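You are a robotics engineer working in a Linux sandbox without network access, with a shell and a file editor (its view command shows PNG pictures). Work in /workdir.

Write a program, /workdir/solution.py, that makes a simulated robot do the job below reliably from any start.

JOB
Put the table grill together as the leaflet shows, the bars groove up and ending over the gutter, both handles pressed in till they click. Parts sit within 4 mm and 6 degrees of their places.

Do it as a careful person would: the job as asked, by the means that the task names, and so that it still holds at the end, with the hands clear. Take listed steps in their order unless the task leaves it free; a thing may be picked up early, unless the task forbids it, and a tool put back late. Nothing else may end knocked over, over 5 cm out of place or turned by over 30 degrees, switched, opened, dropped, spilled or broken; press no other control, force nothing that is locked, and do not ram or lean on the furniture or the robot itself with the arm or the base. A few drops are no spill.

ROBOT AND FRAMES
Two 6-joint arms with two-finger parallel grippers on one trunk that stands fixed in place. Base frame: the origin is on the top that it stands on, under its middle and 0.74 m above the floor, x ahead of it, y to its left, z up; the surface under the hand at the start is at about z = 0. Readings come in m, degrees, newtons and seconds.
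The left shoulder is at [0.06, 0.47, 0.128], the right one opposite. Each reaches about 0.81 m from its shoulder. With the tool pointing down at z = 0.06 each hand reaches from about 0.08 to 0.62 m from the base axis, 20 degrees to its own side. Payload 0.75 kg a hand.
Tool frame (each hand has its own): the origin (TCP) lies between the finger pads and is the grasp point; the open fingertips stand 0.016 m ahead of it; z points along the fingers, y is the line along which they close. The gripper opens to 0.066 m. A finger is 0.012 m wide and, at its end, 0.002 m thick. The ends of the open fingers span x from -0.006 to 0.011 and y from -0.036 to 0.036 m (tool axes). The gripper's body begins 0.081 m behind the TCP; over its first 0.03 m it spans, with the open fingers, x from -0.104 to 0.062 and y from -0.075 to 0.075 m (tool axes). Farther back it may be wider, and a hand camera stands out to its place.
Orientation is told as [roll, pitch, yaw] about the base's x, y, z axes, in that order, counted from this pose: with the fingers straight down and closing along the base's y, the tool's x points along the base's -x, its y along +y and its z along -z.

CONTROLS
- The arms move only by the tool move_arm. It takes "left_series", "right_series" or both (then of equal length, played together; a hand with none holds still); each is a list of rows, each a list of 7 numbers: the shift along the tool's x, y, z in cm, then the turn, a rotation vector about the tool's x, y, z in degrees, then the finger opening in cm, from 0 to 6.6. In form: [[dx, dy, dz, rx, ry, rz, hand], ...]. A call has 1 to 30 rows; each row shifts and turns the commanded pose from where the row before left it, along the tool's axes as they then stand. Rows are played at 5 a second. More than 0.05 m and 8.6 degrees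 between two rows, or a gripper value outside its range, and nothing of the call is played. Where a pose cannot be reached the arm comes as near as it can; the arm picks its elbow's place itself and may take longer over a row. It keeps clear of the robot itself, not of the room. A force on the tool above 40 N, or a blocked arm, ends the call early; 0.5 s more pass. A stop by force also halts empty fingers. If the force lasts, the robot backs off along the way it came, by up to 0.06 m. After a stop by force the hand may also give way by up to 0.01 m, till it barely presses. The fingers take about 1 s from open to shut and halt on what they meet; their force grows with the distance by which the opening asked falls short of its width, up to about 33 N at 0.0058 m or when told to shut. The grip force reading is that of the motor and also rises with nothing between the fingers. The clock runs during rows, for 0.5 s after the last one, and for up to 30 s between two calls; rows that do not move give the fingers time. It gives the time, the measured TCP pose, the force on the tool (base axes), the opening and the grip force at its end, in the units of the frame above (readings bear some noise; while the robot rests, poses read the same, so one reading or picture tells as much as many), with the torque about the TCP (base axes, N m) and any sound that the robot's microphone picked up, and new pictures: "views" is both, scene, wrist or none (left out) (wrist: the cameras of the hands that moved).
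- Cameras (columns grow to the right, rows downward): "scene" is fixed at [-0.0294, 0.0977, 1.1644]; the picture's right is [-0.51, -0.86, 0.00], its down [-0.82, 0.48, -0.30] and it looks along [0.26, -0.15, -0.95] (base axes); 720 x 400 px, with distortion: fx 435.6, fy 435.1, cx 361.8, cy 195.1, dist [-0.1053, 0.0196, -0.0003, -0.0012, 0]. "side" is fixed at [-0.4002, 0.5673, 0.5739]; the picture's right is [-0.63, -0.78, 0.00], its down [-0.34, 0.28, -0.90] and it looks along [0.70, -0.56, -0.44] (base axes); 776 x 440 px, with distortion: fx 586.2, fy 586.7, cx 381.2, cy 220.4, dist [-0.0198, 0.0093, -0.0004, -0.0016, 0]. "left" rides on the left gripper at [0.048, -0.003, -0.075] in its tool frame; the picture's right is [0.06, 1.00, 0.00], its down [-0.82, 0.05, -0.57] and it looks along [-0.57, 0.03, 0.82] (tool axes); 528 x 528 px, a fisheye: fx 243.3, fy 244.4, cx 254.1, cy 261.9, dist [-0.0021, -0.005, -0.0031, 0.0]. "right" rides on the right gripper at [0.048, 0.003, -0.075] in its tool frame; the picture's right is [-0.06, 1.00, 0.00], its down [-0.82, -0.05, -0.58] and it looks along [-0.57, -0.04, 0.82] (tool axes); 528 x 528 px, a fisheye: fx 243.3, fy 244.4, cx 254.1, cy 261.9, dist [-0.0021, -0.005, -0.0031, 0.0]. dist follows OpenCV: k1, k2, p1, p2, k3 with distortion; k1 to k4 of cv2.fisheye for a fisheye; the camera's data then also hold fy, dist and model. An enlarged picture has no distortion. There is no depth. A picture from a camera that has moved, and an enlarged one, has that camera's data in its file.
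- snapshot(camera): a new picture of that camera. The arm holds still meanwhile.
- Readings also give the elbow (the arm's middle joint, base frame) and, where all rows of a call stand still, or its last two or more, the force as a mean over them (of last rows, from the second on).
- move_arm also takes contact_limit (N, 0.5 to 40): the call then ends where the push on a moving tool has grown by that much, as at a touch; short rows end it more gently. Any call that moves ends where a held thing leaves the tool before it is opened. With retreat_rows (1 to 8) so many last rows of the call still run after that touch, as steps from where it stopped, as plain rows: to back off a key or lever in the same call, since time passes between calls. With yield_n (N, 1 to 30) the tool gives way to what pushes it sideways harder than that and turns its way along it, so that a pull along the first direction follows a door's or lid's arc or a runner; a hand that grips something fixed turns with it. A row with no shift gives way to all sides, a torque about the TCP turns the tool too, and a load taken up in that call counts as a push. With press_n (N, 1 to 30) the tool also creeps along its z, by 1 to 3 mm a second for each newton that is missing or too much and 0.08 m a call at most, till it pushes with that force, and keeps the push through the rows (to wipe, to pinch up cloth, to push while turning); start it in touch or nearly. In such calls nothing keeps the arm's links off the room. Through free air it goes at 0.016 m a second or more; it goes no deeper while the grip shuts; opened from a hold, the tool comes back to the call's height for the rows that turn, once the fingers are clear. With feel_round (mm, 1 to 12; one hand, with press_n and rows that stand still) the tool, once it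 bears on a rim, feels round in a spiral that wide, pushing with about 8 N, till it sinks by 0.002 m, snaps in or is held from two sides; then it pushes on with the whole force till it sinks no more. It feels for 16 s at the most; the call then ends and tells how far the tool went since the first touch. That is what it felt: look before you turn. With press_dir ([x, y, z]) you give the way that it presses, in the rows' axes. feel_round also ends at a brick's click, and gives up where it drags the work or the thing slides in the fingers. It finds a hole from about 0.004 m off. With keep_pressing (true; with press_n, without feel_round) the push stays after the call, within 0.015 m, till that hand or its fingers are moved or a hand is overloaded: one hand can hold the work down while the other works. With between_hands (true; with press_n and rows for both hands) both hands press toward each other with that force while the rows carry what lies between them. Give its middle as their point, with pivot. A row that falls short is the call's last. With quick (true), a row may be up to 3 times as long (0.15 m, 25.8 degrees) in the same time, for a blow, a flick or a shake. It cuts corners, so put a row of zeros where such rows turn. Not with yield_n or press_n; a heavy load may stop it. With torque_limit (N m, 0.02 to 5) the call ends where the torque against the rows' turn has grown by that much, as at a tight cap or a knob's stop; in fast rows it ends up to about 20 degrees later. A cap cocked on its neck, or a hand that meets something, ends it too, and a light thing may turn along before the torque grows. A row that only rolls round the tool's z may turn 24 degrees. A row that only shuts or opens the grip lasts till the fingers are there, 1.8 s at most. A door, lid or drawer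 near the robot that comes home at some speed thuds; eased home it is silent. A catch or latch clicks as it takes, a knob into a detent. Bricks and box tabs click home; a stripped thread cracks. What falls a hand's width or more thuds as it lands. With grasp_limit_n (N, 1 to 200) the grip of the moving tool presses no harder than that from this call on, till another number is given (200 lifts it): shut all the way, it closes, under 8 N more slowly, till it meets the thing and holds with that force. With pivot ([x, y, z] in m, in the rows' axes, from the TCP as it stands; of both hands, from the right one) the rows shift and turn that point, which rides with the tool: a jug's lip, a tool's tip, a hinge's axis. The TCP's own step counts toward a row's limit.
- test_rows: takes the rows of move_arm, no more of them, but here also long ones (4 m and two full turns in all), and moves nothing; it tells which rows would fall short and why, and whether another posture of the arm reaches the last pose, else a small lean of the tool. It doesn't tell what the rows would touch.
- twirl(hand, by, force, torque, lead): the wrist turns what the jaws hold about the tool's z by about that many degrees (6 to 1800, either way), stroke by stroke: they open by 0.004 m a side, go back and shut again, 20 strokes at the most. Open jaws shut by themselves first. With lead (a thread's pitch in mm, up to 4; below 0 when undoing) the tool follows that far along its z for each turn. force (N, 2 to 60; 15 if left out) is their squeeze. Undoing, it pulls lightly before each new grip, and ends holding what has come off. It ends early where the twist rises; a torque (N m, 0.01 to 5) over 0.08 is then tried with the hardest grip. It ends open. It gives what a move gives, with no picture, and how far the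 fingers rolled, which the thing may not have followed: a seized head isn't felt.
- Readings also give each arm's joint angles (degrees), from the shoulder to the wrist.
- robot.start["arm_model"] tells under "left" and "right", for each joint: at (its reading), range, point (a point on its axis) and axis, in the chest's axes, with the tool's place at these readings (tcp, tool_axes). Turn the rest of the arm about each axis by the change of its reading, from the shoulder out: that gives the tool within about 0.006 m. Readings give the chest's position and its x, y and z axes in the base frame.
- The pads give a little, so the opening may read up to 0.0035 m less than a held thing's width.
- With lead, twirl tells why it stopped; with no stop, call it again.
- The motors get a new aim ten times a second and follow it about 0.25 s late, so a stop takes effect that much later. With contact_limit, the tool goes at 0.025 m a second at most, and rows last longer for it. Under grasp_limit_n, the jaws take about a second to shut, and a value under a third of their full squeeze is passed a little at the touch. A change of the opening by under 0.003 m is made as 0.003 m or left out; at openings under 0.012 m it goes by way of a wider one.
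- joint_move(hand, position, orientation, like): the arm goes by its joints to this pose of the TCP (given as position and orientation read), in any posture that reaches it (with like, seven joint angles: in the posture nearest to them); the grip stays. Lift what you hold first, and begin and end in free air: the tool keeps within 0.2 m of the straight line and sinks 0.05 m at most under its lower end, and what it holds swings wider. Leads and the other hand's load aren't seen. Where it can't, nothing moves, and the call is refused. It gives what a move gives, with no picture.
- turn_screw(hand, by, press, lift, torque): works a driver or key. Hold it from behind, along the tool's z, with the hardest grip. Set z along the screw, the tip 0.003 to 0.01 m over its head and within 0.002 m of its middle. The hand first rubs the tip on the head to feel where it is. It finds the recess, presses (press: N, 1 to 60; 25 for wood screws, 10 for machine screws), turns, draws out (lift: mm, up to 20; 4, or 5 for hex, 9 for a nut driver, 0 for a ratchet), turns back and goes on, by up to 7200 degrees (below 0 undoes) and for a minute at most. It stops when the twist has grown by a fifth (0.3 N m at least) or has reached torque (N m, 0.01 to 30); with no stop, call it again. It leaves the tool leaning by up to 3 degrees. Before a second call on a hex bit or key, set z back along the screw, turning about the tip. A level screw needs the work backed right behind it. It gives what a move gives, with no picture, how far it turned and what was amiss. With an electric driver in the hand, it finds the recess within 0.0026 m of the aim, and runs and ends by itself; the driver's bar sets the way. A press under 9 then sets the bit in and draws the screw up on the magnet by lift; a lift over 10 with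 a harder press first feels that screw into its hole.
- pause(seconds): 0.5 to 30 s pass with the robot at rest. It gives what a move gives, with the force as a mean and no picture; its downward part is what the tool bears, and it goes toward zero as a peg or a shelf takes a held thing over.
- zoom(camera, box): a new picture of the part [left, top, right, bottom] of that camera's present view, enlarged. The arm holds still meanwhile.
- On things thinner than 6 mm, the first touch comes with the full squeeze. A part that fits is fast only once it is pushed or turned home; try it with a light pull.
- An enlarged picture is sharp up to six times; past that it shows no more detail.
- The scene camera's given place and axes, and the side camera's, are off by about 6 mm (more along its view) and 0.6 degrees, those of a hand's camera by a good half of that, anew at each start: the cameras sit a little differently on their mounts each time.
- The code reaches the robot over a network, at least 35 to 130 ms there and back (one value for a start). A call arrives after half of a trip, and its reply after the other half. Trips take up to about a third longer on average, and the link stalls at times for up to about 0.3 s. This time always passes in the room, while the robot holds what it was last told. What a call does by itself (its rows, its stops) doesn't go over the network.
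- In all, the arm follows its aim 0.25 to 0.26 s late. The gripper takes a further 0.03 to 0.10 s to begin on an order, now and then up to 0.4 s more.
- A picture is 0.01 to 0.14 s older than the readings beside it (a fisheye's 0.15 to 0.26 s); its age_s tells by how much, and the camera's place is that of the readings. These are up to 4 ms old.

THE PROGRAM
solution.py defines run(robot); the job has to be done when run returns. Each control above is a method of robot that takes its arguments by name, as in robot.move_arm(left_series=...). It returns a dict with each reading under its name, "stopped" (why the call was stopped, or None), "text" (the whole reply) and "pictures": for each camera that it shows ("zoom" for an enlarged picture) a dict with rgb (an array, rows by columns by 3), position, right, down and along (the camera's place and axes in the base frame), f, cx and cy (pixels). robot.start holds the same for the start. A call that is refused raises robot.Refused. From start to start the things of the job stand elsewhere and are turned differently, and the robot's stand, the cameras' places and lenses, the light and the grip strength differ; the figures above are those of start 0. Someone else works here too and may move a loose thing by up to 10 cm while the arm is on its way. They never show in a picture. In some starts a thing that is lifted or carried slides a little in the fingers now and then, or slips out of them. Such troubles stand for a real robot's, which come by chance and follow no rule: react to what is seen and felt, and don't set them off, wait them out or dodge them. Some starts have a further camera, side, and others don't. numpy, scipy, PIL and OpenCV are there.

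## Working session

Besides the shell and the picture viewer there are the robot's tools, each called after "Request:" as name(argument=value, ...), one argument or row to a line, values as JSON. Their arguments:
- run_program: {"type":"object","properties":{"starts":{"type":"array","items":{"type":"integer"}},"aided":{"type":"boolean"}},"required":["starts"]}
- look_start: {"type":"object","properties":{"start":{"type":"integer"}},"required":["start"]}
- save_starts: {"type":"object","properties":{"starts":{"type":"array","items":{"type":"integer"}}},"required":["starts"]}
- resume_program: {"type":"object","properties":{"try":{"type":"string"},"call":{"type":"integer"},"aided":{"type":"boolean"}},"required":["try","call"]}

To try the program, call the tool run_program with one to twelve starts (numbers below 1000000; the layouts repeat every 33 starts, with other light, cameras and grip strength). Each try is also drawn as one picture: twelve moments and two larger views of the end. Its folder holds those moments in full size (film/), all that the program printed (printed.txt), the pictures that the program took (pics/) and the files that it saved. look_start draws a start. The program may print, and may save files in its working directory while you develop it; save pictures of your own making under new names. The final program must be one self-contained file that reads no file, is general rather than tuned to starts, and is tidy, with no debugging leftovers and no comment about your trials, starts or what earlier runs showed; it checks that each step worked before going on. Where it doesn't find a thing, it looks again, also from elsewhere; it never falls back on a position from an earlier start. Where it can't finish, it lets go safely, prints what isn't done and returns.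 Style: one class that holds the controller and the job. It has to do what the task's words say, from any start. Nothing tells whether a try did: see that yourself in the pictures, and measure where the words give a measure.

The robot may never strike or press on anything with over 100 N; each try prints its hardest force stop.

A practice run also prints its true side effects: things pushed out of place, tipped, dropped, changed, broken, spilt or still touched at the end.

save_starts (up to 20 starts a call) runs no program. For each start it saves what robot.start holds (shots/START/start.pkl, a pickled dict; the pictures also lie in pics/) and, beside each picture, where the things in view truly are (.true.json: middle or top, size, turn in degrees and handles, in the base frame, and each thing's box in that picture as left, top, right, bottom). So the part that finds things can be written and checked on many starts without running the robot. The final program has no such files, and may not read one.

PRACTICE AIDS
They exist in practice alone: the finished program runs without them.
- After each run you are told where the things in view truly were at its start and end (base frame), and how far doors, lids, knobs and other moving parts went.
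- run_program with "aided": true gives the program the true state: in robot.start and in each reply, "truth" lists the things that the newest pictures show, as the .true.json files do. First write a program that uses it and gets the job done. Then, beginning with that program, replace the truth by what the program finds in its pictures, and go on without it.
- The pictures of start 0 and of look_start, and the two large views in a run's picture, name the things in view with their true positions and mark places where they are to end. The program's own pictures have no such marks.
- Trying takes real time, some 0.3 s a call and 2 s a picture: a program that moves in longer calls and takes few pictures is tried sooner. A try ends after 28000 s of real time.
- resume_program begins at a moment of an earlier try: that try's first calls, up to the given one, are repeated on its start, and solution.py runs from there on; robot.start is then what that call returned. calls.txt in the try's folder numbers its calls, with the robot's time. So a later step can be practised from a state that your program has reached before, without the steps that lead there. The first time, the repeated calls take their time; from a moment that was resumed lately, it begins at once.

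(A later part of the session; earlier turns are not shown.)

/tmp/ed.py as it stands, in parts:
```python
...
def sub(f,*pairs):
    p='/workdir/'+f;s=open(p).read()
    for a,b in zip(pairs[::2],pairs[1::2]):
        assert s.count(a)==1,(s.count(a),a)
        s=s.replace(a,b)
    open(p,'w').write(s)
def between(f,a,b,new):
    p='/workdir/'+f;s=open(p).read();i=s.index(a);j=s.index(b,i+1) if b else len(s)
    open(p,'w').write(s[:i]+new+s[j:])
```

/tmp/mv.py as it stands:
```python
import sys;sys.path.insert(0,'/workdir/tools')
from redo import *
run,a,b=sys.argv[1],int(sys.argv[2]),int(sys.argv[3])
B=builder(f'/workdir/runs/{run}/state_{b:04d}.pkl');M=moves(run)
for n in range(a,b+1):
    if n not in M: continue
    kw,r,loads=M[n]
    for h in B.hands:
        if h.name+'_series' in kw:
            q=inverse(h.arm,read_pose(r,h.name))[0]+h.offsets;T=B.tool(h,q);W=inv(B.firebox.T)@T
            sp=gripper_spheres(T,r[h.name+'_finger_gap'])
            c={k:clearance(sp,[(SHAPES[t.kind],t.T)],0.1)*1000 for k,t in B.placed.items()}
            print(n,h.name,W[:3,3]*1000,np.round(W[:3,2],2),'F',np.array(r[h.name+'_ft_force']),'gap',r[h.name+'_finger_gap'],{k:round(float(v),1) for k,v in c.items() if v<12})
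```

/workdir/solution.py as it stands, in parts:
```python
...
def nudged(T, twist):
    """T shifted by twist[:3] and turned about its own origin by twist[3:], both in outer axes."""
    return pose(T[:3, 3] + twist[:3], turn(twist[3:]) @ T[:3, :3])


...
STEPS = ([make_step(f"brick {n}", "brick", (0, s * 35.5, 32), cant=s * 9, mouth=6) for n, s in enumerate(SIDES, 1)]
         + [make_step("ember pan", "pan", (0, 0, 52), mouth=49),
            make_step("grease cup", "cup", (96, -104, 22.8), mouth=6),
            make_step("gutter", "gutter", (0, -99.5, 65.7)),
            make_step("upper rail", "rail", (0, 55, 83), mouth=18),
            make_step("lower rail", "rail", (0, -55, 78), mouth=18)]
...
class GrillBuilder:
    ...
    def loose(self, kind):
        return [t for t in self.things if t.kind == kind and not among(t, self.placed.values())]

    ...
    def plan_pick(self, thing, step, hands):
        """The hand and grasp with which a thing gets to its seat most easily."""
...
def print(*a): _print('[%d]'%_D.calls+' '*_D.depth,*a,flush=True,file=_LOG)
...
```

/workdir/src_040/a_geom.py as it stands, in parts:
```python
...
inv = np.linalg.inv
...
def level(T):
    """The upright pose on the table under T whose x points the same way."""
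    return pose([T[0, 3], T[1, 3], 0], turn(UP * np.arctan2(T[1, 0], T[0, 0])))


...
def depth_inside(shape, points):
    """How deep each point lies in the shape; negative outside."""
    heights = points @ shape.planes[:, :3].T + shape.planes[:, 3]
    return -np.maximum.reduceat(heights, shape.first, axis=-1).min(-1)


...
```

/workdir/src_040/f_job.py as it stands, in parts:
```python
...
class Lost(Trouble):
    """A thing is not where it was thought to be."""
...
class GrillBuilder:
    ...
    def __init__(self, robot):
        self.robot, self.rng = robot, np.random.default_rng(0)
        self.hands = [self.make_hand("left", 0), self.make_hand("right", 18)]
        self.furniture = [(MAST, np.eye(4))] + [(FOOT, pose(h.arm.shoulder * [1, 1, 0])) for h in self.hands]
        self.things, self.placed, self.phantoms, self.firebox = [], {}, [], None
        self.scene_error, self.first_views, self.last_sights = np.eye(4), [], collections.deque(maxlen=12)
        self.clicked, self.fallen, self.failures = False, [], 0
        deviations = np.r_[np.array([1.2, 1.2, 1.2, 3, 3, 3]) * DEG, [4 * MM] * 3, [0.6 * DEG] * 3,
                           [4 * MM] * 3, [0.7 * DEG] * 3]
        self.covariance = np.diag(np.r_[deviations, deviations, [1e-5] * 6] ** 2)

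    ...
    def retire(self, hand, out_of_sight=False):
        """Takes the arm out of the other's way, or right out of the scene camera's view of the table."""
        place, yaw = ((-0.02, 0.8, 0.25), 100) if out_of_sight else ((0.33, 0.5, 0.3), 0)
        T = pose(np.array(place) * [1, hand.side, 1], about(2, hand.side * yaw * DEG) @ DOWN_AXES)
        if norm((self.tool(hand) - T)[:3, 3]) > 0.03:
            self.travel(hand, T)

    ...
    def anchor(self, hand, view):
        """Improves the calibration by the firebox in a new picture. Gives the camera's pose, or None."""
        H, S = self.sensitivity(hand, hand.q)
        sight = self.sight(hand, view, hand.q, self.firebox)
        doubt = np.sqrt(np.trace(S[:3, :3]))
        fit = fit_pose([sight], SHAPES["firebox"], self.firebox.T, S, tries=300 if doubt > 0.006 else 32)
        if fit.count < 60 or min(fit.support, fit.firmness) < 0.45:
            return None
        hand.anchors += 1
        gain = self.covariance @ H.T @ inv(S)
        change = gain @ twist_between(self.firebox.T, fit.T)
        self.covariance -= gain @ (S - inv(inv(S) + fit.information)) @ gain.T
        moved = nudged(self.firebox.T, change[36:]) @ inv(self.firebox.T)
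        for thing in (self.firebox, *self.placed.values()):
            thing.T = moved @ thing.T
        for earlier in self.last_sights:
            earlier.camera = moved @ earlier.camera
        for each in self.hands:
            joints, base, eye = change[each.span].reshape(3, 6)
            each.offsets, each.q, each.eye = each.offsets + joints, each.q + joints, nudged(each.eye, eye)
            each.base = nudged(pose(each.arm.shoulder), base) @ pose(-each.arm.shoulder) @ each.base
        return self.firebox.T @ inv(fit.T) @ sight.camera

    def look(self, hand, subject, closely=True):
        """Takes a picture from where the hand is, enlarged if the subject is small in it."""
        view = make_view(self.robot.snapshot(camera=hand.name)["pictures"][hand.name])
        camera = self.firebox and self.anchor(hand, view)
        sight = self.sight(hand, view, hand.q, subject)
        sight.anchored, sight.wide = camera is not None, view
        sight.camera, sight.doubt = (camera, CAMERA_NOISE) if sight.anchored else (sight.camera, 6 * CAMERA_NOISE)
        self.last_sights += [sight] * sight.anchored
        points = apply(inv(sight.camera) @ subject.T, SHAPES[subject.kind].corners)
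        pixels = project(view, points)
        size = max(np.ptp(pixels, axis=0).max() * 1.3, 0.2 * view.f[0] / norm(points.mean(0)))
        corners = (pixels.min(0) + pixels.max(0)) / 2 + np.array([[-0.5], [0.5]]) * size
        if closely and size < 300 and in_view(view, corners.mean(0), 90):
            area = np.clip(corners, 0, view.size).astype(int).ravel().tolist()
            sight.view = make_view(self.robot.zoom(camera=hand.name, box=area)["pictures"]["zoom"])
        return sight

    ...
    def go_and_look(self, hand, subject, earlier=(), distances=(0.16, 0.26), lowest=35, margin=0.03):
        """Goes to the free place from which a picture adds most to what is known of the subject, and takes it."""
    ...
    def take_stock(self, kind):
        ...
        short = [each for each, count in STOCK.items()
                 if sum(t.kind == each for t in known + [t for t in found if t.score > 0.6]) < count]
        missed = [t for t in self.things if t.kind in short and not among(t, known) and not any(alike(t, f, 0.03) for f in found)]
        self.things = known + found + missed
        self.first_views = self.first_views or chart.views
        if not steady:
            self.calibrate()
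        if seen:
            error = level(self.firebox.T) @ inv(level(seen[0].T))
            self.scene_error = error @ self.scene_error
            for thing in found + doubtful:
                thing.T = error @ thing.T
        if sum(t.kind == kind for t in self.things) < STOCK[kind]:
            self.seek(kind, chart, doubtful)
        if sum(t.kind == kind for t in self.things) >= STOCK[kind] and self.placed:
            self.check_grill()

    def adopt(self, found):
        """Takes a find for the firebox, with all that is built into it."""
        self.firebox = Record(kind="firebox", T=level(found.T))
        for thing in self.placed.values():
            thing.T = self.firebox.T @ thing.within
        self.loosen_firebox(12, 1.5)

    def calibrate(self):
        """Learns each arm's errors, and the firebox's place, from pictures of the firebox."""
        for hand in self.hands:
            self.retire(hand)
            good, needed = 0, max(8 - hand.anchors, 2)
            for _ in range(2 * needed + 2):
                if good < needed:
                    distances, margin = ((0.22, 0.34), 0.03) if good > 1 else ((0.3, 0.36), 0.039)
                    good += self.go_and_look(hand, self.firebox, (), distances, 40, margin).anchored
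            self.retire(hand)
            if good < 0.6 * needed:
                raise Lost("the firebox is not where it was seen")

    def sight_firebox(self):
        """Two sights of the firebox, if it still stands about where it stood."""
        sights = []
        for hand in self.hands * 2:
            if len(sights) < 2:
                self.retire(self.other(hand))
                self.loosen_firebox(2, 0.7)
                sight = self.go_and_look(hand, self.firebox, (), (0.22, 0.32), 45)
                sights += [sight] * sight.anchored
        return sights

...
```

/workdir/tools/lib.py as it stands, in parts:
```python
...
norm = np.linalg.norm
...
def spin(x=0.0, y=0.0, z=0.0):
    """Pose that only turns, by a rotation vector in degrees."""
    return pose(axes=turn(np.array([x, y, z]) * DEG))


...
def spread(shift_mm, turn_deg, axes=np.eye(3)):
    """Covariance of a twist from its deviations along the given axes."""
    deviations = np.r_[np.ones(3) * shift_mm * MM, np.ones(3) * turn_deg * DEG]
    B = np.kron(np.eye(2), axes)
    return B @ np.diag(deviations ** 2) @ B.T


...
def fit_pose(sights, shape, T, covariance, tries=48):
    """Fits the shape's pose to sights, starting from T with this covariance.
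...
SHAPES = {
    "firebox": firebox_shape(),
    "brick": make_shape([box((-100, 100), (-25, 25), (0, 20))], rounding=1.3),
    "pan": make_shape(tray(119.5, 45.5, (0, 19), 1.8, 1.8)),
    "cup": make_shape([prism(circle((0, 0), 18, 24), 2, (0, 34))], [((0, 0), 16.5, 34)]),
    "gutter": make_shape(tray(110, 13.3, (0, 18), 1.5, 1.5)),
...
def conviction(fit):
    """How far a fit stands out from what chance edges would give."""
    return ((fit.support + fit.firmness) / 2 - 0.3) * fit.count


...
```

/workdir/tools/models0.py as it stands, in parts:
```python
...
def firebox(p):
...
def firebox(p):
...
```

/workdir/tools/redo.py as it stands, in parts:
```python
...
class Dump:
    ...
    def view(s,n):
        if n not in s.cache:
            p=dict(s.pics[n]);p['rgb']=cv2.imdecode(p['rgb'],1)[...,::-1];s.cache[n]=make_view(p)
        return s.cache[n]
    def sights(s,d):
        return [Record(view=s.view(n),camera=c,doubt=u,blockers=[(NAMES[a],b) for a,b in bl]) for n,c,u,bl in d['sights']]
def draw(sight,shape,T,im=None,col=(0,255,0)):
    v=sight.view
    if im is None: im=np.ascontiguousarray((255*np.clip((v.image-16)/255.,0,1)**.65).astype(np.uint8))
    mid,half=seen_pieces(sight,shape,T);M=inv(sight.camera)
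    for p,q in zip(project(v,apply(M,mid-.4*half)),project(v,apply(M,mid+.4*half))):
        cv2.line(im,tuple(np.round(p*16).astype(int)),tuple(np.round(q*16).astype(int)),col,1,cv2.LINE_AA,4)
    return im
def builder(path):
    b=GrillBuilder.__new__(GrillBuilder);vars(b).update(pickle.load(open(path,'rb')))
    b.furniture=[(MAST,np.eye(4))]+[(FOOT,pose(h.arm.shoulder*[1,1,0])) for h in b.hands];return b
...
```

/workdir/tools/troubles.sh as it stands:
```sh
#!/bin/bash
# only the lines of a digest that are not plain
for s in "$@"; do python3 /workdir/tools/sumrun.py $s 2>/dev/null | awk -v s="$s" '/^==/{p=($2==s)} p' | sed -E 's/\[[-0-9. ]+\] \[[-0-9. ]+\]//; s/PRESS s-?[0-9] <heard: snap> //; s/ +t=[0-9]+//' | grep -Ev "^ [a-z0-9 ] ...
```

```bash
cd /workdir; cut -c1-200 runs/040_start66/dev.txt | tail -75; echo ------; tail -8 runs/040_start70/dev.txt | cut -c1-220; tail -3 runs/040_start70/calls.txt | cut -c1-200; cat runs/040_start70/printed.txt | tail; ls -la runs/040_start70 | tail -8
```

```text
[171]  TROUBLE the fingers land on something  ['reach_for']
[171] brick 2: the fingers land on something
[171] pick brick 2
[175]    fit refit/brick n=2 sup 0.85/0.83/0.84 firm 0.79 cnt 143 d [ 0.1  0.  -5.3] [-1.   0.2  0.2] truth-fit [-0.9 -3.6  0.3]  others [0.85, 0.85, 0.85, 0.85, 0.61, 0.59]
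[175]  plan_pick brick brick 2 right cost 4.2 at [-10.   0.  23.] z [ 0. -0. -1.]
[178]    fit reach_for/brick n=1 sup 0.89/0.87 firm 0.78 cnt 50 d [-0.2 -0.4 -0.6] [-0.2  0.3 -0.3] truth-fit [-0.7 -3.2  0.9]  others 
[182]  TROUBLE the fingers land on something  ['reach_for']
[182] brick 2: the fingers land on something
[182] take_stock 
[203]  check_grill 
[210] take_stock  han:0.52! han:0.50! bri:0.75! bar:0.43 han:0.54 n=21 saved t=436 real 608
[210] pick brick 2
[212]    fit anchor/firebox n=1 sup 0.73/0.72 firm 0.14 cnt 64 d [ 0.4  0.1 -0.1] [-0.  -0.1  0. ] truth-fit [  7.7 -47.4   0.6]
[214]    fit refit/brick n=2 sup 0.83/0.77/0.85 firm 0.80 cnt 147 d [22.8 16.6 -5.3] [0.2 0.2 0.2] truth-fit [-0.7 -2.8  0.3]  others [0.83, 0.83, 0.67, 0.67, 0.67, 0.67]
[214]  plan_pick brick brick 2 right cost 4.2 at [ 0. -0. -3.] z [0. 0. 1.]
[218]    fit reach_for/brick n=1 sup 0.90/0.87 firm 0.77 cnt 50 d [-0.3  0.6 -0.7] [ 0.   0.1 -0.1] truth-fit [-0.3 -3.4  1. ]  others 
[221]  TROUBLE the fingers land on something  ['reach_for']
[221] brick 2: the fingers land on something
[221] pick brick 2
[225]    fit refit/brick n=2 sup 0.89/0.89/0.85 firm 0.86 cnt 135 d [ -0.4  -4.7 -13.7] [31.4 -1.1 -0.1] truth-fit [-0.1 -4.   1. ]  others [0.89, 0.89, 0.89, 0.89, 0.88, 0.64]
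[225]  plan_pick brick brick 2 right cost 3.4 at [-10.  -0.  -3.] z [0. 0. 1.]
[228]    fit reach_for/brick n=1 sup 0.94/0.91 firm 0.74 cnt 44 d [ 0.8 -0.3 -0.6] [-0.3 -0.6  0. ] truth-fit [-1.  -3.6  1.6]  others 
[230]  TROUBLE the fingers land on something  ['reach_for']
[230] brick 2: the fingers land on something
[230] pick brick 2
[234]    fit refit/brick n=2 sup 0.87/0.89/0.82 firm 0.86 cnt 147 d [-0.2 -0.1 -5.3] [-0.5  0.1  0.1] truth-fit [-0.8 -3.4  0.3]  others [0.87, 0.87, 0.87, 0.87, 0.59, 0.58]
[234]  plan_pick brick brick 2 right cost 4.9 at [-10.  -0.  -3.] z [0. 0. 1.]
[237]    fit reach_for/brick n=1 sup 0.91/0.89 firm 0.76 cnt 43 d [ 0.5 -0.1 -0.9] [-0.2 -0.2 -0.1] truth-fit [-1.3 -3.3  1.3]  others 
[239]  TROUBLE the fingers land on something  ['reach_for']
[239] brick 2: the fingers land on something
[239] take_stock 
[259]  check_grill 
[266] take_stock  han:0.53! han:0.51 bri:0.75! bar:0.44 han:0.50! n=21 saved t=564 real 753
[266] pick brick 2
[271]    fit refit/brick n=2 sup 0.83/0.81/0.81 firm 0.81 cnt 112 d [5.2 0.  0.4] [ 1.4  0.5 -0. ] truth-fit [-0.8 -3.   0.8]  others [0.83, 0.71, 0.68, 0.68, 0.68, 0.68]
[271]  plan_pick brick brick 2 right cost 4.3 at [-10.   0.  23.] z [ 0. -0. -1.]
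[275]    fit reach_for/brick n=1 sup 0.89/0.87 firm 0.83 cnt 50 d [ 0.   0.  -0.2] [-0.  -0.2 -0.1] truth-fit [-0.7 -3.   0.9]  others 
[278]  TROUBLE the fingers land on something  ['reach_for']
[278] brick 2: the fingers land on something
[278] pick brick 2
[282]    fit refit/brick n=2 sup 0.83/0.82/0.82 firm 0.56 cnt 145 d [ -1.3   5.7 -16.3] [30.9 -1.4 -0.1] truth-fit [ 0.8 -3.6  0.9]  others [0.83, 0.82, 0.82, 0.82, 0.82, 0.81]
[282]  plan_pick brick brick 2 right cost 4.1 at [ 0.  0. 23.] z [ 0. -0. -1.]
[285]    fit reach_for/brick n=1 sup 0.89/0.87 firm 0.77 cnt 50 d [ 1.3 -0.2 -0.2] [-0.2  0.2  0.1] truth-fit [-0.5 -3.4  1. ]  others 
[288]  TROUBLE the fingers land on something  ['reach_for']
[288] brick 2: the fingers land on something
[288] pick brick 2
[293]    fit refit/brick n=2 sup 0.75/0.75/0.72 firm 0.71 cnt 129 d [-0.  -0.5 -4.7] [-0.7  0.2  0.2] truth-fit [-0.5 -3.  -0.3]  others [0.75, 0.74, 0.74, 0.74, 0.57, 0.55]
[293]  plan_pick brick brick 2 right cost 5.4 at [-1.4  0.  23.8] z [ 0.2 -0.  -1. ]
[296]    fit reach_for/brick n=1 sup 0.87/0.85 firm 0.57 cnt 50 d [-0.4  0.2 -1.8] [-0.1 -0.2 -0.2] truth-fit [-0.1 -3.3  1.6]  others 
[298]  TROUBLE the fingers land on something  ['reach_for']
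[298] brick 2: the fingers land on something
[298] take_stock 
[318]  check_grill 
[326] take_stock  han:0.53! han:0.53 bri:0.75! bar:0.42 han:0.50! n=21 saved t=700 real 892
[326] pick brick 2
[330]    fit refit/brick n=2 sup 0.80/0.84/0.72 firm 0.76 cnt 137 d [ 1.5 -0.1  0. ] [-0.2 -0.   0. ] truth-fit [-0.1 -3.3  0.4]  others [0.8, 0.77, 0.73, 0.65, 0.64, 0.64]
[330]  plan_pick brick brick 2 right cost 3.8 at [-10.  -0.  -3.] z [0. 0. 1.]
[334]    fit reach_for/brick n=1 sup 0.93/0.90 firm 0.76 cnt 44 d [ 0.7  0.1 -1.1] [-0.1 -0.4 -0.2] truth-fit [-0.9 -3.4  1.4]  others 
[336]  TROUBLE the fingers land on something  ['reach_for']
[336] brick 2: the fingers land on something
[336] pick brick 2
[341]    fit refit/brick n=2 sup 0.80/0.78/0.79 firm 0.75 cnt 127 d [-0.5  0.1 -5.8] [ 0.5 -0.6 -0.2] truth-fit [-0.5 -3.6  0.8]  others [0.8, 0.8, 0.8, 0.8, 0.76, 0.71]
[341]  plan_pick brick brick 2 right cost 3.8 at [-1.4 -0.  -3.8] z [0.2 0.  1. ]
[344]    fit reach_for/brick n=1 sup 0.86/0.84 firm 0.72 cnt 50 d [-0.5 -0.1 -0.2] [ 0.2 -0.2  0.2] truth-fit [-0.  -3.5  1. ]  others 
[346]  TROUBLE the fingers land on something  ['reach_for']
[346] brick 2: the fingers land on something
[346] pick brick 2
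[350]    fit refit/brick n=2 sup 0.91/0.90/0.88 firm 0.86 cnt 147 d [ 0.5 -0.2  3.4] [-0.7  0.2  0.1] truth-fit [-0.5 -3.1  0.6]  others [0.91, 0.9, 0.9, 0.9, 0.9, 0.74]
[350]  plan_pick brick brick 2 right cost 3.6 at [ 0. -0. -3.] z [0. 0. 1.]
[354]    fit reach_for/brick n=1 sup 0.88/0.86 firm 0.75 cnt 50 d [ 0.  -0.  -0.3] [-0.2  0.3 -0.1] truth-fit [-0.5 -3.1  1. ]  others 
[356]  TROUBLE the fingers land on something  ['reach_for']
[356] brick 2: the fingers land on something
[356] finish 
[358]  Not done: brick 2, ember pan, grease cup, gutter, upper rail, lower rail, bar 1, bar 2, bar 3, bar 4, bar 5, bar 6, handle 1, handle 2.
[358] END sim 774 real 960
------
[176]    fit weigh/pan n=2 sup 0.78/0.85/0.74 firm 0.74 cnt 203 d [-0.   0.2 -0.5] [-0.2  0.7 -0. ] truth-fit [-4.4  2.1 -0.3]  others [0.78, 0.78]
[187]  sink right -0.0
[192]    fit seen_at_seat/pan n=2 sup 0.77/0.75/0.78 firm 0.73 cnt 289 d [0.1 0.1 0.5] [-0.2 -0.   0.1] truth-fit [-3.3  1.6 -0. ]  others 
[192]  verify ember pan pan off seat [-0.1  0.1  0.5] [ 0.  -0.2  0.1]
[192] build_in ember pan saved t=381 real 547
[192] check_grill 
[199] pick grease cup
[205]    fit refit/cup n=2 sup 0.82/0.71/0.89 firm 0.78 cnt 98 d [-0.3 -0.3  1.1] [0.4 0.6 0.4] truth-fit [-2.   3.9 -1. ]  others 
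203 407.8 s move_arm
204 407.8 s snapshot
205 407.9 s zoom
drwxr-xr-x  2 agent agent    4096 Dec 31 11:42 pics
-rw-r--r--  1 agent agent       0 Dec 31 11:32 printed.txt
-rw-r--r--  1 agent agent  126915 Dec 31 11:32 solution.py
-rw-r--r--  1 agent agent   23261 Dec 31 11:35 state_0051.pkl
-rw-r--r--  1 agent agent   23443 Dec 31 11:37 state_0081.pkl
-rw-r--r--  1 agent agent   23801 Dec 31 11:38 state_0117.pkl
-rw-r--r--  1 agent agent   23985 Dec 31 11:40 state_0152.pkl
-rw-r--r--  1 agent agent   24169 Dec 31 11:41 state_0192.pkl
```

```bash
cd /workdir && cut -c1-220 runs/040_start66/dev.txt | sed -n 1,42p; cat tools/mv.py; python3 tools/mv.py 040_start66 352 357 brick | cut -c1-220
```

```text
[0] take_stock 
[22]    fit anchor/firebox n=1 sup 0.28/0.28 firm 0.23 cnt 549 d [ 7.3  8.7 -4.5] [-0.4 -0.6  0.5] truth-fit [-38.6 -71.7   4.8]
[24]    fit anchor/firebox n=1 sup 0.28/0.28 firm 0.25 cnt 484 d [-1.2 -5.2  1.8] [-0.3 -0.2  0.1] truth-fit [-30.4 -57.7  -1.5]
[26]    fit anchor/firebox n=1 sup 0.33/0.33 firm 0.30 cnt 458 d [-0.8 12.1 -7.2] [ 0.1 -1.   0.3] truth-fit [-30.1 -74.7   7.6]
[28]    fit anchor/firebox n=1 sup 0.33/0.33 firm 0.31 cnt 469 d [ 4.5  7.3 -6.6] [ 1.   1.2 -0.8] truth-fit [-36.9 -69.    7.6]
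[30]    fit anchor/firebox n=1 sup 0.33/0.34 firm 0.22 cnt 430 d [ 1.6 13.6 -9.8] [ 1.6  1.5 -1.2] truth-fit [-34.1 -74.7  11. ]
[32]    fit anchor/firebox n=1 sup 0.27/0.27 firm 0.22 cnt 576 d [ 0.6  7.4 -2.8] [ 0.4  1.2 -0.7] truth-fit [-33.2 -69.5   3.5]
[34]    fit anchor/firebox n=1 sup 0.35/0.35 firm 0.29 cnt 439 d [ 2.4 14.8 -7.3] [0.6 0.  0.7] truth-fit [-34.4 -76.9   8. ]
[36]    fit anchor/firebox n=1 sup 0.35/0.35 firm 0.29 cnt 418 d [-7.  10.3 -1.8] [-0.4  1.7 -1.7] truth-fit [-25.6 -73.2   2.3]
[38]    fit anchor/firebox n=1 sup 0.32/0.32 firm 0.27 cnt 487 d [-0.4 -2.5  0.6] [-0.4 -0.4  0.6] truth-fit [-31.1 -60.5  -0.3]
[40]    fit anchor/firebox n=1 sup 0.35/0.35 firm 0.28 cnt 505 d [-4.8 14.3 -0.7] [-0.3  0.4  0.3] truth-fit [-27.3 -77.2   1.1]
[42]    fit anchor/firebox n=1 sup 0.34/0.34 firm 0.29 cnt 477 d [-1.  13.4 -5.7] [ 0.5  0.6 -0.4] truth-fit [-31.1 -75.6   6.5]
[44]    fit anchor/firebox n=1 sup 0.34/0.34 firm 0.30 cnt 497 d [ 0.2 12.5 -8.3] [-0.1  0.7  0.3] truth-fit [-32.7 -75.2   8.8]
[46]    fit anchor/firebox n=1 sup 0.35/0.35 firm 0.31 cnt 445 d [-0.7 14.2 -5.8] [ 0.4 -1.   0.9] truth-fit [-30.5 -76.6   6.4]
[48]    fit anchor/firebox n=1 sup 0.32/0.32 firm 0.29 cnt 488 d [-3.3 -3.2  2.8] [-0.7  0.3 -0.1] truth-fit [-28.6 -60.   -2.5]
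[50]    fit anchor/firebox n=1 sup 0.32/0.32 firm 0.25 cnt 519 d [ 0.6 11.7 -9. ] [-0.3 -0.6  0.8] truth-fit [-32.1 -74.7   9.4]
[52]    fit anchor/firebox n=1 sup 0.37/0.37 firm 0.29 cnt 486 d [-1.8 11.5 -8.4] [ 1.   0.4 -0.2] truth-fit [-30.2 -73.3   9.3]
[54]  TROUBLE the firebox is not where it was seen  ['calibrate']
[54] brick 1: the firebox is not where it was seen
[54] take_stock 
[99]  calibrate  [array([-0.8, -0.1,  0. ,  3.8, -0.1, -1.8]), array([-0.3, -0.1, -0. ,  2.1, -0.2,  2.7])] t=199
[99] take_stock  han:0.54 han:0.54! bar:0.41 n=20 saved t=199 real 299
[99] pick brick 1
[103]    fit refit/brick n=2 sup 0.91/0.87/0.92 firm 0.82 cnt 147 d [-1.6 -0.1  0.2] [-0.2  0.3  0.2] truth-fit [-0.4 -3.4  0.7]  others [0.91, 0.91, 0.77, 0.77, 0.76, 0.76]
[103]  plan_pick brick brick 1 right cost 3.8 at [-1.4  0.  23.8] z [ 0.2 -0.  -1. ]
[106]    fit reach_for/brick n=1 sup 0.85/0.83 firm 0.52 cnt 50 d [-0.9  0.  -1.4] [-0.1 -0.2 -0.2] truth-fit [ 0.5 -3.5  2.1]  others 
[108]  TROUBLE the fingers land on something  ['reach_for']
[108] brick 1: the fingers land on something
[108] pick brick 1
[114]    fit refit/brick n=2 sup 0.89/0.89/0.86 firm 0.66 cnt 154 d [ 18.  -16.8  -5.7] [-0.2  0.5 -0.1] truth-fit [-0.7 -2.6  0.7]  others [0.89, 0.88, 0.88, 0.73, 0.72, 0.71]
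[114]  plan_pick brick brick 1 right cost 4.3 at [ 1.4  0.  23.8] z [-0.2 -0.  -1. ]
[118]    fit reach_for/brick n=1 sup 0.85/0.83 firm 0.41 cnt 44 d [-0.8  0.1 -0.8] [-0.3 -0.4  0.1] truth-fit [ 0.2 -2.7  1.5]  others 
[120]  close_on right brick gap 49.5
[121] install right brick 1
[127]    fit anchor/firebox n=1 sup 0.69/0.69 firm 0.21 cnt 102 d [-0.1 -1.2 -0.5] [-0.1  0.   0. ] truth-fit [  8.  -47.1   1.1]
[127]    fit weigh/brick n=2 sup 0.79/0.83/0.75 firm 0.83 cnt 101 d [-0.7 -0.2  1.2] [1.5 0.1 0.2] truth-fit [ 0.2 -2.8  0.2]  others [0.79, 0.79]
[135]  sink right -0.5
[143]    fit seen_at_seat/brick n=2 sup 0.98/0.91/0.95 firm 0.83 cnt 62 d [ 0.6 -0.6 -0.4] [-0.5 -0.2  0.1] truth-fit [ 0.4 -2.5  0.4]  others 
[143]  verify brick 1 brick off seat [-0.5  0.6 -0.4] [0.5 0.2 0.1]
[143] build_in brick 1 saved t=281 real 421
[143] pick brick 2
[150]    fit refit/brick n=2 sup 0.87/0.86/0.84 firm 0.84 cnt 137 d [-0.7  1.1 -0.9] [0.5 0.1 0. ] truth-fit [-0.2 -3.3  0.6]  others 
"""Tool pose, force and clearances per call, relative to a loose thing: mv.py RUN first last kind"""
import sys,glob;sys.path.insert(0,'/workdir/tools')
from redo import *
run,a,b,kind=sys.argv[1],int(sys.argv[2]),int(sys.argv[3]),sys.argv[4]
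st=[f for f in sorted(glob.glob(f'/workdir/runs/{run}/state_*.pkl')) if int(f[-8:-4])<=a][-1]
B=builder(st);M=moves(run);D=Dump(run)
fit=[d for d in D.fits if d['kind']==kind and d['who']=='reach_for' and d['call']<=b][-1];P=fit['out']
print('thing axes z',np.round(P[2,:3],2),'origin z',P[2,3]*1000,'truth tilt',[t['tilt'] for t in fit['truth'] if norm(np.array(t['centre'])-middle_of(kind,P))<.02])
for n in range(a,b+1):
    if n not in M: continue
    kw,r,loads=M[n]
    for h in B.hands:
        if h.name+'_series' in kw:
            q=inverse(h.arm,read_pose(r,h.name))[0]+h.offsets;T=B.tool(h,q);W=inv(P)@T
            sp=gripper_spheres(T,r[h.name+'_finger_gap']);F=np.array(r.get(h.name+'_mean force',r[h.name+'_ft_force']))
            c={t.kind:round(float(clearance(sp,[(SHAPES[t.kind],t.T)],0.1)*1000),1) for t in B.things if t.kind!=kind}
            print(n,h.name,W[:3,3]*1000,'z',np.round(T[2,2],2),'y',np.round(T[2,1],2),'F',F,'gap %.1f'%(r[h.name+'_finger_gap']*1000),'table %.1f'%(height_of(sp)*1000),'own %.1f'%(clearance(sp,[(SHAPES[kind],P)])*1000),{k:v for k,v in c.items() if v<6})
thing axes z [ 0.  0. -1.] origin z 19.04357822473129 truth tilt [0]
352 right [ -0.5  -0.9 -57.2] z -1.0 y -0.0 F [-0.1 -0.3 -1.6] gap 65.6 table 60.1 own 40.0 {}
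354 right [  0.2   0.6 -26.3] z -1.0 y 0.0 F [0.1 1.  0.4] gap 65.6 table 29.2 own 10.2 {}
355 right [  0.2   2.9 -13.4] z -1.0 y -0.02 F [-5.5 -7.6 28.6] gap 64.2 table 15.9 own 3.9 {}
356 right [ -0.7   2.  -58.3] z -1.0 y -0.02 F [ 0.3 -1.2 -1.4] gap 65.6 table 60.8 own 40.0 {}
357 right [ -77.7 -124.4 -168.7] z -1.0 y -0.01 F [ 0.2  0.6 -1.4] gap 65.6 table 170.8 own 40.0 {}
```

```bash
cd /workdir && cat > /tmp/hang1.py <<'E'
import sys,time,faulthandler;sys.path.insert(0,'/workdir/tools')
from redo import *
faulthandler.dump_traceback_later(100,exit=True)
b=builder('runs/040_start70/state_0192.pkl');b.failures=0
cup=b.loose('cup')[0];step=[s for s in STEPS if s.kind=='cup'][0]
for k in range(6):
    t=time.time();p=b.plan_pick(cup,step,b.hands);print(p.cost,p.hand.name,time.time()-t,flush=True)
    cup.T=nudged(cup.T,np.random.normal(0,1,6)*[.001,.001,.001,.01,.01,.5])
import resource;print(resource.getrusage(0).ru_maxrss/1e3,'MB')
E
OMP_NUM_THREADS=1 python3 /tmp/hang1.py; free -m; dmesg 2>/dev/null | tail -5; ls -la --time-style=full-iso runs/040_start70 | awk '{print $7,$9}' | sort | tail -5;  for r in runs/040_*; do echo $r $(stat -c %y $r/solution.py | cut -c12-19) $(stat -c %y $r/dev.txt | cut -c12-19) $(stat -c %y $r/calls.txt | cut -c12-19); done
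```

```text
1.906616782263296 right 1.5029480457305908
1.906616782263296 right 0.9832110404968262
1.906616782263296 right 1.327725887298584
1.906616782263296 right 0.916090726852417
1.906616782263296 right 1.326843500137329
1.906616782263296 right 0.905010461807251
786.296 MB
               total        used        free      shared  buff/cache   available
Mem:            3984         458        3427          13         344        3526
Swap:              0           0           0
11:42:18.717147681 pics
11:42:18.783767392 dev.txt
11:42:18.795767393 o0205_refit_cup.jpg
11:42:42.211768380 film
11:42:42.231768381 .
runs/040_start66 11:32:21 11:48:23 00:00:00
runs/040_start67 11:32:21 12:04:34 00:00:00
runs/040_start68 11:32:40 12:07:39 00:00:00
runs/040_start69 11:32:21 12:06:44 00:00:00
runs/040_start70 11:32:36 11:42:18 00:00:00
runs/040_start72 11:32:01 12:03:47 00:00:00
runs/040_start76 11:32:02 12:03:37 00:00:00
runs/040_start77 11:32:02 12:02:56 00:00:00
runs/040_start80 11:32:40 12:02:20 00:00:00
runs/040_start82 11:32:40 12:03:33 00:00:00
runs/040_start83 11:32:03 12:09:49 00:00:00
runs/040_start85 11:32:18 12:16:32 00:00:00
```

```bash
cd /workdir && ls runs/040_start66/ | grep "^o03[45]"; ls runs/040_start66/pics | tail -6; python3 - <<'E'
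import sys,glob;sys.path.insert(0,'/workdir/tools')
from redo import *
D=Dump('040_start66');b=builder('runs/040_start66/state_0326.pkl')
ds=[d for d in D.fits if d['call'] in(350,354) and d['kind']=='brick']
S=D.sights(ds[0])+D.sights(ds[-1]);ims=[]
for (n,*_),s in zip(ds[0]['sights']+ds[-1]['sights'],S):
    if not s.view.fisheye: s.view=D.view(n-1)
    s.blockers=[];im=draw(s,SHAPES['firebox'],b.firebox.T);ims.append(draw(s,SHAPES['brick'],ds[-1]['out'],im,(255,0,0)))
cv2.imwrite('/tmp/b66a.jpg',np.hstack(ims)[...,::-1])
print(b.firebox.T[:3,3],[(t.kind,(t.T[:3,3]*1000).round()) for t in b.things if norm(t.T[:3,3]-[.289,-.236,0])<.2])
E
```

```text
o0341_refit_brick.jpg
o0344_reach_for_brick.jpg
o0350_refit_brick.jpg
o0354_reach_for_brick.jpg
392_right.json
392_right.png
394_right.json
394_right.png
397_right.json
397_right.png
[ 0.2 -0.1  0. ] [('firebox', array([192., -85.,   0.])), ('brick', array([ 269., -237.,   -1.]))]
```

View /tmp/b66a.jpg

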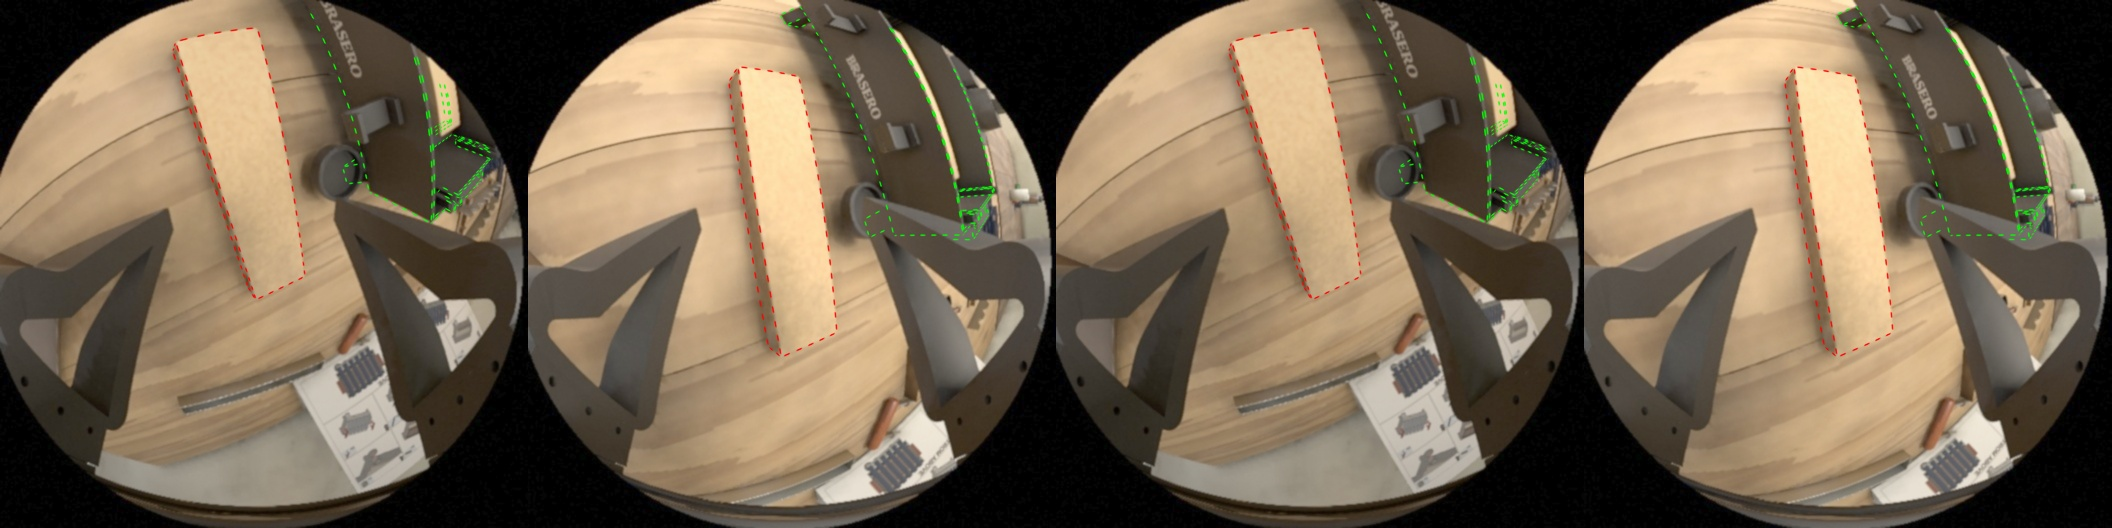

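```bash
cd /workdir
cat > /tmp/flip1.py <<'E'
import sys,glob;sys.path.insert(0,'/workdir/tools')
from redo import *
for run in sorted(glob.glob('runs/040_*'))+sorted(glob.glob('runs/039_*'))[:6]:
    run=run[5:]
    try: D=Dump(run+'/../'+run)
    except Exception: continue
    ds=[d for d in D.fits if d['who']=='anchor' and d['support']>.45][:16];out=[]
    for d in ds:
        S=D.sights(d);S[0].blockers=S[0].blockers[:8]
        a,b=[fit_pose(S,SHAPES['firebox'],d['out']@spin(z=z),spread(1,.3),8) for z in(0,180)]
        out.append(conviction(a)-conviction(b))
    print(run,np.round(out).astype(int),'support',np.round(np.mean([d['support'] for d in ds]),2))
E
OMP_NUM_THREADS=1 python3 /tmp/flip1.py
```

```text
040_start66 [ 25  37 -18 -24 -33 -26 -20 -27 -35 -16 -28 -34 -24 -23 -37 -43] support 0.68
040_start67 [38 25 41 47 26 29 28 37 11 17 20 28 18 27 15 34] support 0.73
040_start68 [35 38 24 30 28 36 27 39 27  9 27 21 41 35 28 43] support 0.75
040_start69 [20 17 34 19 11 33 36 44 19 17 42 13 31 37 18 24] support 0.72
040_start72 [14 31 37 36 27 13 30 31 17 38 61 51 45 36 39 41] support 0.75
040_start76 [31 33 21 20 34 37 24 30 44 19 25 32 50 45 42 42] support 0.71
040_start77 [15 22 22 27 23 37 48 34 12 19 37 40 38 20 28 18] support 0.73
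040_start80 [14 25 44 42 51 26 17 20 13 38 48 51 42 45 25 19] support 0.75
040_start82 [13 31 34 32 46 31 43 22 15 38 47 29 32 20 19 21] support 0.75
040_start83 [24 19 27 32 28 26 48 44 17 22 45 51 31 33 26 30] support 0.77
040_start85 [36 19 45 42 38 37 39 31 31 36 28 24 28 41 36 32] support 0.74
039_start2 [30 29 30 37 24 23 31 40 28 14 41 28 39 37 38 48] support 0.73
039_start34 [26 20 20 24 29 43 24 43 24 19 31 14 16 37 38 24] support 0.73
039_start35 [25 33 18 35 24 13 31 40 22 15 33 16 29 34 36 35] support 0.66
039_start37 [15 21 15 39 44 28 36 37 16 38 47 47 37 44 26 23] support 0.74
039_start38 [18 27 39 47 42 33 22 23 21 18 28 29 42 35 34 25] support 0.73
039_start40 [30 36 34 28 35 39 27 29 37 40 43 38 39 28 32 36] support 0.74
```

```bash
cd /workdir && W=150 tools/troubles.sh 040_start67 040_start68 040_start69 040_start72 040_start76 040_start77 040_start80 040_start82 040_start83 040_start85 2>&1 | cut -c1-170 | head -120
```

```text
== 040_start67
 grease cup[235] R18 PD L3 s-2 L3 s0
     !![668] the handle had to be pushed free  pick L11 < (left hand): the held thing left the tool> 
     !![687] the handle has slipped out of the fingers  pick glide _2    send STOCK (han:0.57! bar:0.42 n=20) L15 HO s0
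 END sim 1[799] sim 1582 real 1930
== 040_start68
 gutter[324] R11 < (right hand): the held thing left the tool> 
     !![239] the gutter has slipped out of the fingers  pick glide _2    send STOCK (han:0.53! han:0.49! gut:0.67! bar:0.48 n=20) R12 HO s0
     !![379] the rail had to be pushed free  pick L15 HO s0
 bar 3[594] L3 < (left hand): the held thing left the tool> 
     !![533] the bar has slipped out of the fingers  pick glide _2    send STOCK (bar:0.68! han:0.53! han:0.51! bar:0.38 n=20) L3 s1
 bar 4[644] L4 
     !![611] the fingers did not close on the bar as they should  close_on L6 s0
 END sim 1[874] sim 1715 real 2095
== 040_start69
 brick 1[112] (bar:0.39 n=20) R3 s5 s5 s5 s5 s-0
 brick 2[167] R5 s3 s3 s3 s3
 ember pan[290] R1 < (right hand): the held thing left the tool> 
     !![187] the pan has slipped out of the fingers  install travel _2    send STOCK (pan:0.82! han:0.48! bar:0.40 n=20) R0 < (right hand): the held t
     !![227] the pan has slipped out of the fingers  pick glide _2    send STOCK (pan:0.80! han:0.58! bar:0.40 n=20) R0 s-0
 grease cup[353] R18 PD L3 s-1 L3 s-0
 END sim 1[866] sim 1659 real 2060
== 040_start72
 gutter[290] R1 s5 s5 s1
 bar 4[558] L6 < (left hand): the held thing left the tool> 
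     !![497] the bar has slipped out of the fingers  pick glide _2    send STOCK (bar:0.75! bar:0.67! han:0.54 bar:0.41! n=20) L5 s0
 END sim 1[779] sim 1522 real 1905
== 040_start76
 lower rail[418] L0 < (left hand): the held thing left the tool> 
     !![353] the rail has slipped out of the fingers  pick glide _2    send STOCK (rai:0.79! bar:0.43 n=20) L0 s0
 bar 4[577] L5 < (left hand): the force on the tool passed its limit at 48 N > 
     !![543] stopped in row 8 (left hand): the force on the tool passed its limit at 48 N (the readings are from after the stop); the commanded L4 s1
 END sim 1[791] sim 1525 real 1893
== 040_start77
 END sim 1[760] sim 1448 real 1852
== 040_start80
 bar 5[540] L15 
     !![502] out of reach  install glide HO s1
 bar 6[601] L18 PD R3 s1 R10 s0
 END sim 1[748] sim 1409 real 1776
== 040_start82
 grease cup[244] R2 s5 s5 s5 s5 s0
 handle 2[753] R14 HO 
     !![706] the handle has shifted in the fingers  install HO s1
 END sim 1[773] sim 1480 real 1849
== 040_start83
 grease cup[436] R2 < (right hand): the held thing left the tool> 
     !![190] the cup has slipped out of the fingers  install travel _2    send STOCK 
     strays 1s [('1.41'  ([ 464.3 -255.9 24.4])) ('1.15'  ([137.4 515.3 14.1])) ('1.14'  ([144.8 480. 13.9])) ('1.11'  ([ 74.2 386.3 15.6]))] truth [(
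     !![225] the cup is not where it was seen  inspect 
     !![232] the cup is not where it was seen  inspect 
     !![244] the cup is not where it was seen  inspect 
     strays 1s [('1.66'  ([ 758.5 -180.1 14.3])) ('1.40'  ([ 473.2 -174.1 19.7])) ('1.31'  ([ 463. -266.1 23.8])) ('1.29'  ([ 710.2 -128. 15.6]))] tru
     !![278] the fingers land on something  reach_for R4 
     !![296] the fingers land on something  reach_for STOCK (han:0.55! han:0.52 bar:0.36 han:0.47 cup:1.66! n=21) R4 s6 s6 s6 s6 s6 s6 s6 s6 s8 s8 s8 
 lower rail[602] L1 <heard: thud,  (left hand): the held thing left the tool> 
     !![536] the rail has slipped out of the fingers  install travel _2    send STOCK (han:0.53! han:0.50 rai:0.81! bar:0.36 han:0.47 n=21) L0 s6 s-0
 END sim 1[961] sim 1800 real 2265
== 040_start85
 brick 2[179] R18 HO < (left hand): the arm was blocked> 
     !![155] stopped in row 8 (left hand): the arm was blocked; the commanded pose is now the measured one  install travel _2    send s0
 ember pan[268] R1 < (right hand): the held thing left the tool> 
     !![200] the pan has slipped out of the fingers  pick glide _2    send STOCK (pan:0.58! han:0.47! bar:0.45 han:0.49 n=21) R1 s0
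 gutter[412] 
     !![334] the gutter is not where it was seen  inspect STOCK (han:0.58! han:0.47 gut:0.71! bar:0.45 han:0.47! n=21) R3 s8 s8 s8 s0
 bar 2[589] L4 
     !![564] the bar has shifted in the fingers  install s0
 handle 2[974] L3 
     !![844] the handle is not to be seen in the hand  weigh_up PD s-2 STOCK (han:0.59! han:0.47 bar:0.45 han:0.47! n=22) 
     !![897] the handle is not where it was seen  inspect STOCK (han:0.59! han:0.47 bar:0.45 n=21) L4 L5 s1
 bar 1[1064] STOCK (bar:0.65! bar:0.45 n=20) L13 s0
 END sim 2[1075]  sim 2176 real 2652
```

```bash
cd /workdir && cat > /tmp/e11.py <<'E'
import sys;sys.path.insert(0,'/workdir/tools')
from ed import *
sub('src/a_geom.py','''    heights = points @ shape.planes[:, :3].T + shape.planes[:, 3]
    return -np.maximum.reduceat(heights, shape.first, axis=-1).min(-1)
''','''    batches = np.array_split(points.reshape(-1, 3), points.size // 9000 + 1)
    depths = [-np.maximum.reduceat(batch @ shape.planes[:, :3].T + shape.planes[:, 3], shape.first, axis=1).min(1)
              for batch in batches]
    return np.concatenate(depths).reshape(points.shape[:-1])
''')
sub('src/f_job.py',
'''        self.things, self.placed, self.phantoms, self.firebox = [], {}, [], None
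        self.scene_error, self.first_views, self.last_sights = np.eye(4), [], collections.deque(maxlen=12)
''','''        self.things, self.placed, self.phantoms, self.snags, self.firebox = [], {}, [], [], None
        self.scene_error, self.first_views, self.cameras = np.eye(4), [], collections.deque(maxlen=30)
''',
'''        for earlier in self.last_sights:
            earlier.camera = moved @ earlier.camera
''','''        for camera in self.cameras:
            camera[:] = moved @ camera
''',
'''        self.last_sights += [sight] * sight.anchored
''','''        self.cameras += [camera] * sight.anchored
''',
'''            error = level(self.firebox.T) @ inv(level(seen[0].T))
''','''            error = min((level(self.firebox.T) @ spin(z=z) @ inv(level(seen[0].T)) for z in (0, 180)), key=lambda T: -T[0, 0])
''')
between('src/f_job.py','    def calibrate(self):','    def sight_firebox','''    def calibrate(self):
        """Learns each arm's errors, and the firebox's place and which way round it stands, from pictures of it."""
        lead = 0.0
        for hand in self.hands:
            self.retire(hand)
            good, bad, needed = 0, 0, max(8 - hand.anchors, 2)
            while good < needed and bad < good + 5:
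                distances, margin = ((0.22, 0.34), 0.03) if good > 1 else ((0.3, 0.36), 0.039)
                sight = self.go_and_look(hand, self.firebox, (), distances, 40, margin)
                good, bad = good + sight.anchored, bad + (not sight.anchored)
                if sight.anchored:
                    fits = [fit_pose([sight], SHAPES["firebox"], self.firebox.T @ spin(z=z), spread(1, 0.3), 8) for z in (0, 180)]
                    lead += conviction(fits[0]) - conviction(fits[1])
                if lead < -15:
                    self.adopt(Record(T=self.firebox.T @ spin(z=180)))
                    lead = -lead
            self.retire(hand)
            if good < 0.6 * needed:
                raise Lost("the firebox is not where it was seen")

''')
E
python3 /tmp/e11.py; grep -n "self.firebox = \|self.firebox\b[^.]" src/f_job.py | cut -c1-170; cut -c1-230 runs/040_start85/dev.txt | awk -F'[][]' '$2>=140 && $2<=165' ; cut -c1-230 runs/040_start76/dev.txt | awk -F'[][]' '$2>=525 && $2<=552'
```

```text
40:        self.things, self.placed, self.phantoms, self.snags, self.firebox = [], {}, [], [], None
264:        sight = self.sight(hand, view, hand.q, self.firebox)
274:        for thing in (self.firebox, *self.placed.values()):
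287:        camera = self.firebox and self.anchor(hand, view)
326:            doubt = self.sensitivity(hand, q[k])[1] if subject is self.firebox else prior
336:            return self.look(hand, subject, closely=subject is not self.firebox)
374:        known += [self.firebox, *self.placed.values()]
401:        self.firebox = Record(kind="firebox", T=level(found.T))
414:                sight = self.go_and_look(hand, self.firebox, (), distances, 40, margin)
433:                sight = self.go_and_look(hand, self.firebox, (), (0.22, 0.32), 45)
527:        sights, grill = [], [(SHAPES[t.kind], t.T) for t in (self.firebox, *self.placed.values())]
546:            loose = near.kind != "leaflet" and not among(near, [thing, self.firebox, *self.placed.values()])
894:                if not any(self.go_and_look(self.other(hand), self.firebox).anchored for _ in range(2)):
[143]    fit anchor/firebox n=1 sup 0.32/0.32 firm 0.21 cnt 239 d [ 0.9 -0.1 -1. ] [-0.1 -0.1 -0.1] truth-fit [-0.  -1.7  1.5]
[143]    fit weigh/brick n=2 sup 0.72/0.75/0.69 firm 0.70 cnt 112 d [ 1.   2.6 -0.5] [-0.3 -0.7 -2.7] truth-fit [-0.9 -3.3  0.6]  others [0.72, 0.72]
[147]    fit reach_for/brick n=1 sup 0.88/0.86 firm 0.79 cnt 50 d [ 0.4 -1.2  1. ] [-0.1  0.6  0.4] truth-fit [-1.4 -1.4 -0.6]  others 
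[151]  close_on left brick gap 49.6
[154] install left brick 2
[155]    TEXT ['stopped in row 8 (left hand): the arm was blocked; the commanded pose is now the measured one']
[155]  TROUBLE stopped in row 8 (left hand): the arm was blocked; the commanded pose is now the measured one  ['install', 'travel', '_follow2', 'follow', '_play2', 'play', 'send']
[155] brick 2: stopped in row 8 (left hand): the arm was blocked; the commanded pose is now the measured one
[156] install left brick 2
[164]    fit weigh/brick n=2 sup 0.79/0.81/0.73 firm 0.72 cnt 80 d [-1.2  1.2 -0.7] [-0.1  2.9  0.5] truth-fit [ 1.1 -0.5 -0.9]  others [0.79, 0.79]
[528]    fit seen_at_seat/bar n=2 sup 0.81/0.76/0.85 firm 0.74 cnt 319 d [-1.6 -0.9  0.3] [ 0.1  0.5 -0.1] truth-fit [ 6.  -1.9 -0.2]  others 
[528]  verify bar 3 bar off seat [-1.6 -0.8  0.3] [ 0.1  0.5 -0.1]
[528] build_in bar 3 saved t=1040 real 1305
[528] pick bar 4
[536]    fit refit/bar n=2 sup 0.70/0.68/0.72 firm 0.70 cnt 230 d [-3.9 -5.1  9.1] [ 0.8 -0.6 -0.3] truth-fit [ 5.3 -2.6  1.1]  others [0.7, 0.66, 0.6, 0.56, 0.51]
[536]  plan_pick bar bar 4 left cost 5.1 at [ 0.   0.  19.5] z [ 0. -0. -1.]
[540]    fit reach_for/bar n=1 sup 0.70/0.69 firm 0.69 cnt 140 d [ 0.2 -0.5  1.3] [0.1 0.5 0. ] truth-fit [ 5.  -2.1 -0.2]  others 
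[543]    TEXT ['stopped in row 8 (left hand): the force on the tool passed its limit at 48 N (the readings are from after the stop); the commanded pose is now the measured one']
[543]  TROUBLE stopped in row 8 (left hand): the force on the tool passed its limit at 48 N (the readings are from after the stop); the commanded pose is now the measured one  ['reach_for', 'glide', '_follow2', 'follow', '_play2',
[543] bar 4: stopped in row 8 (left hand): the force on the tool passed its limit at 48 N (the readings are from after the stop); the commanded pose is now the measured one
[544] pick bar 4
[549]    fit refit/bar n=2 sup 0.75/0.73/0.76 firm 0.75 cnt 316 d [-2.6 -2.4  5.3] [ 0.2  6.5 -0.1] truth-fit [ 4.4 -1.7 -1.4]  others [0.75, 0.75, 0.75, 0.75, 0.75, 0.75]
[549]  plan_pick bar bar 4 left cost 3.8 at [ 0.   0.  19.5] z [ 0. -0. -1.]
```

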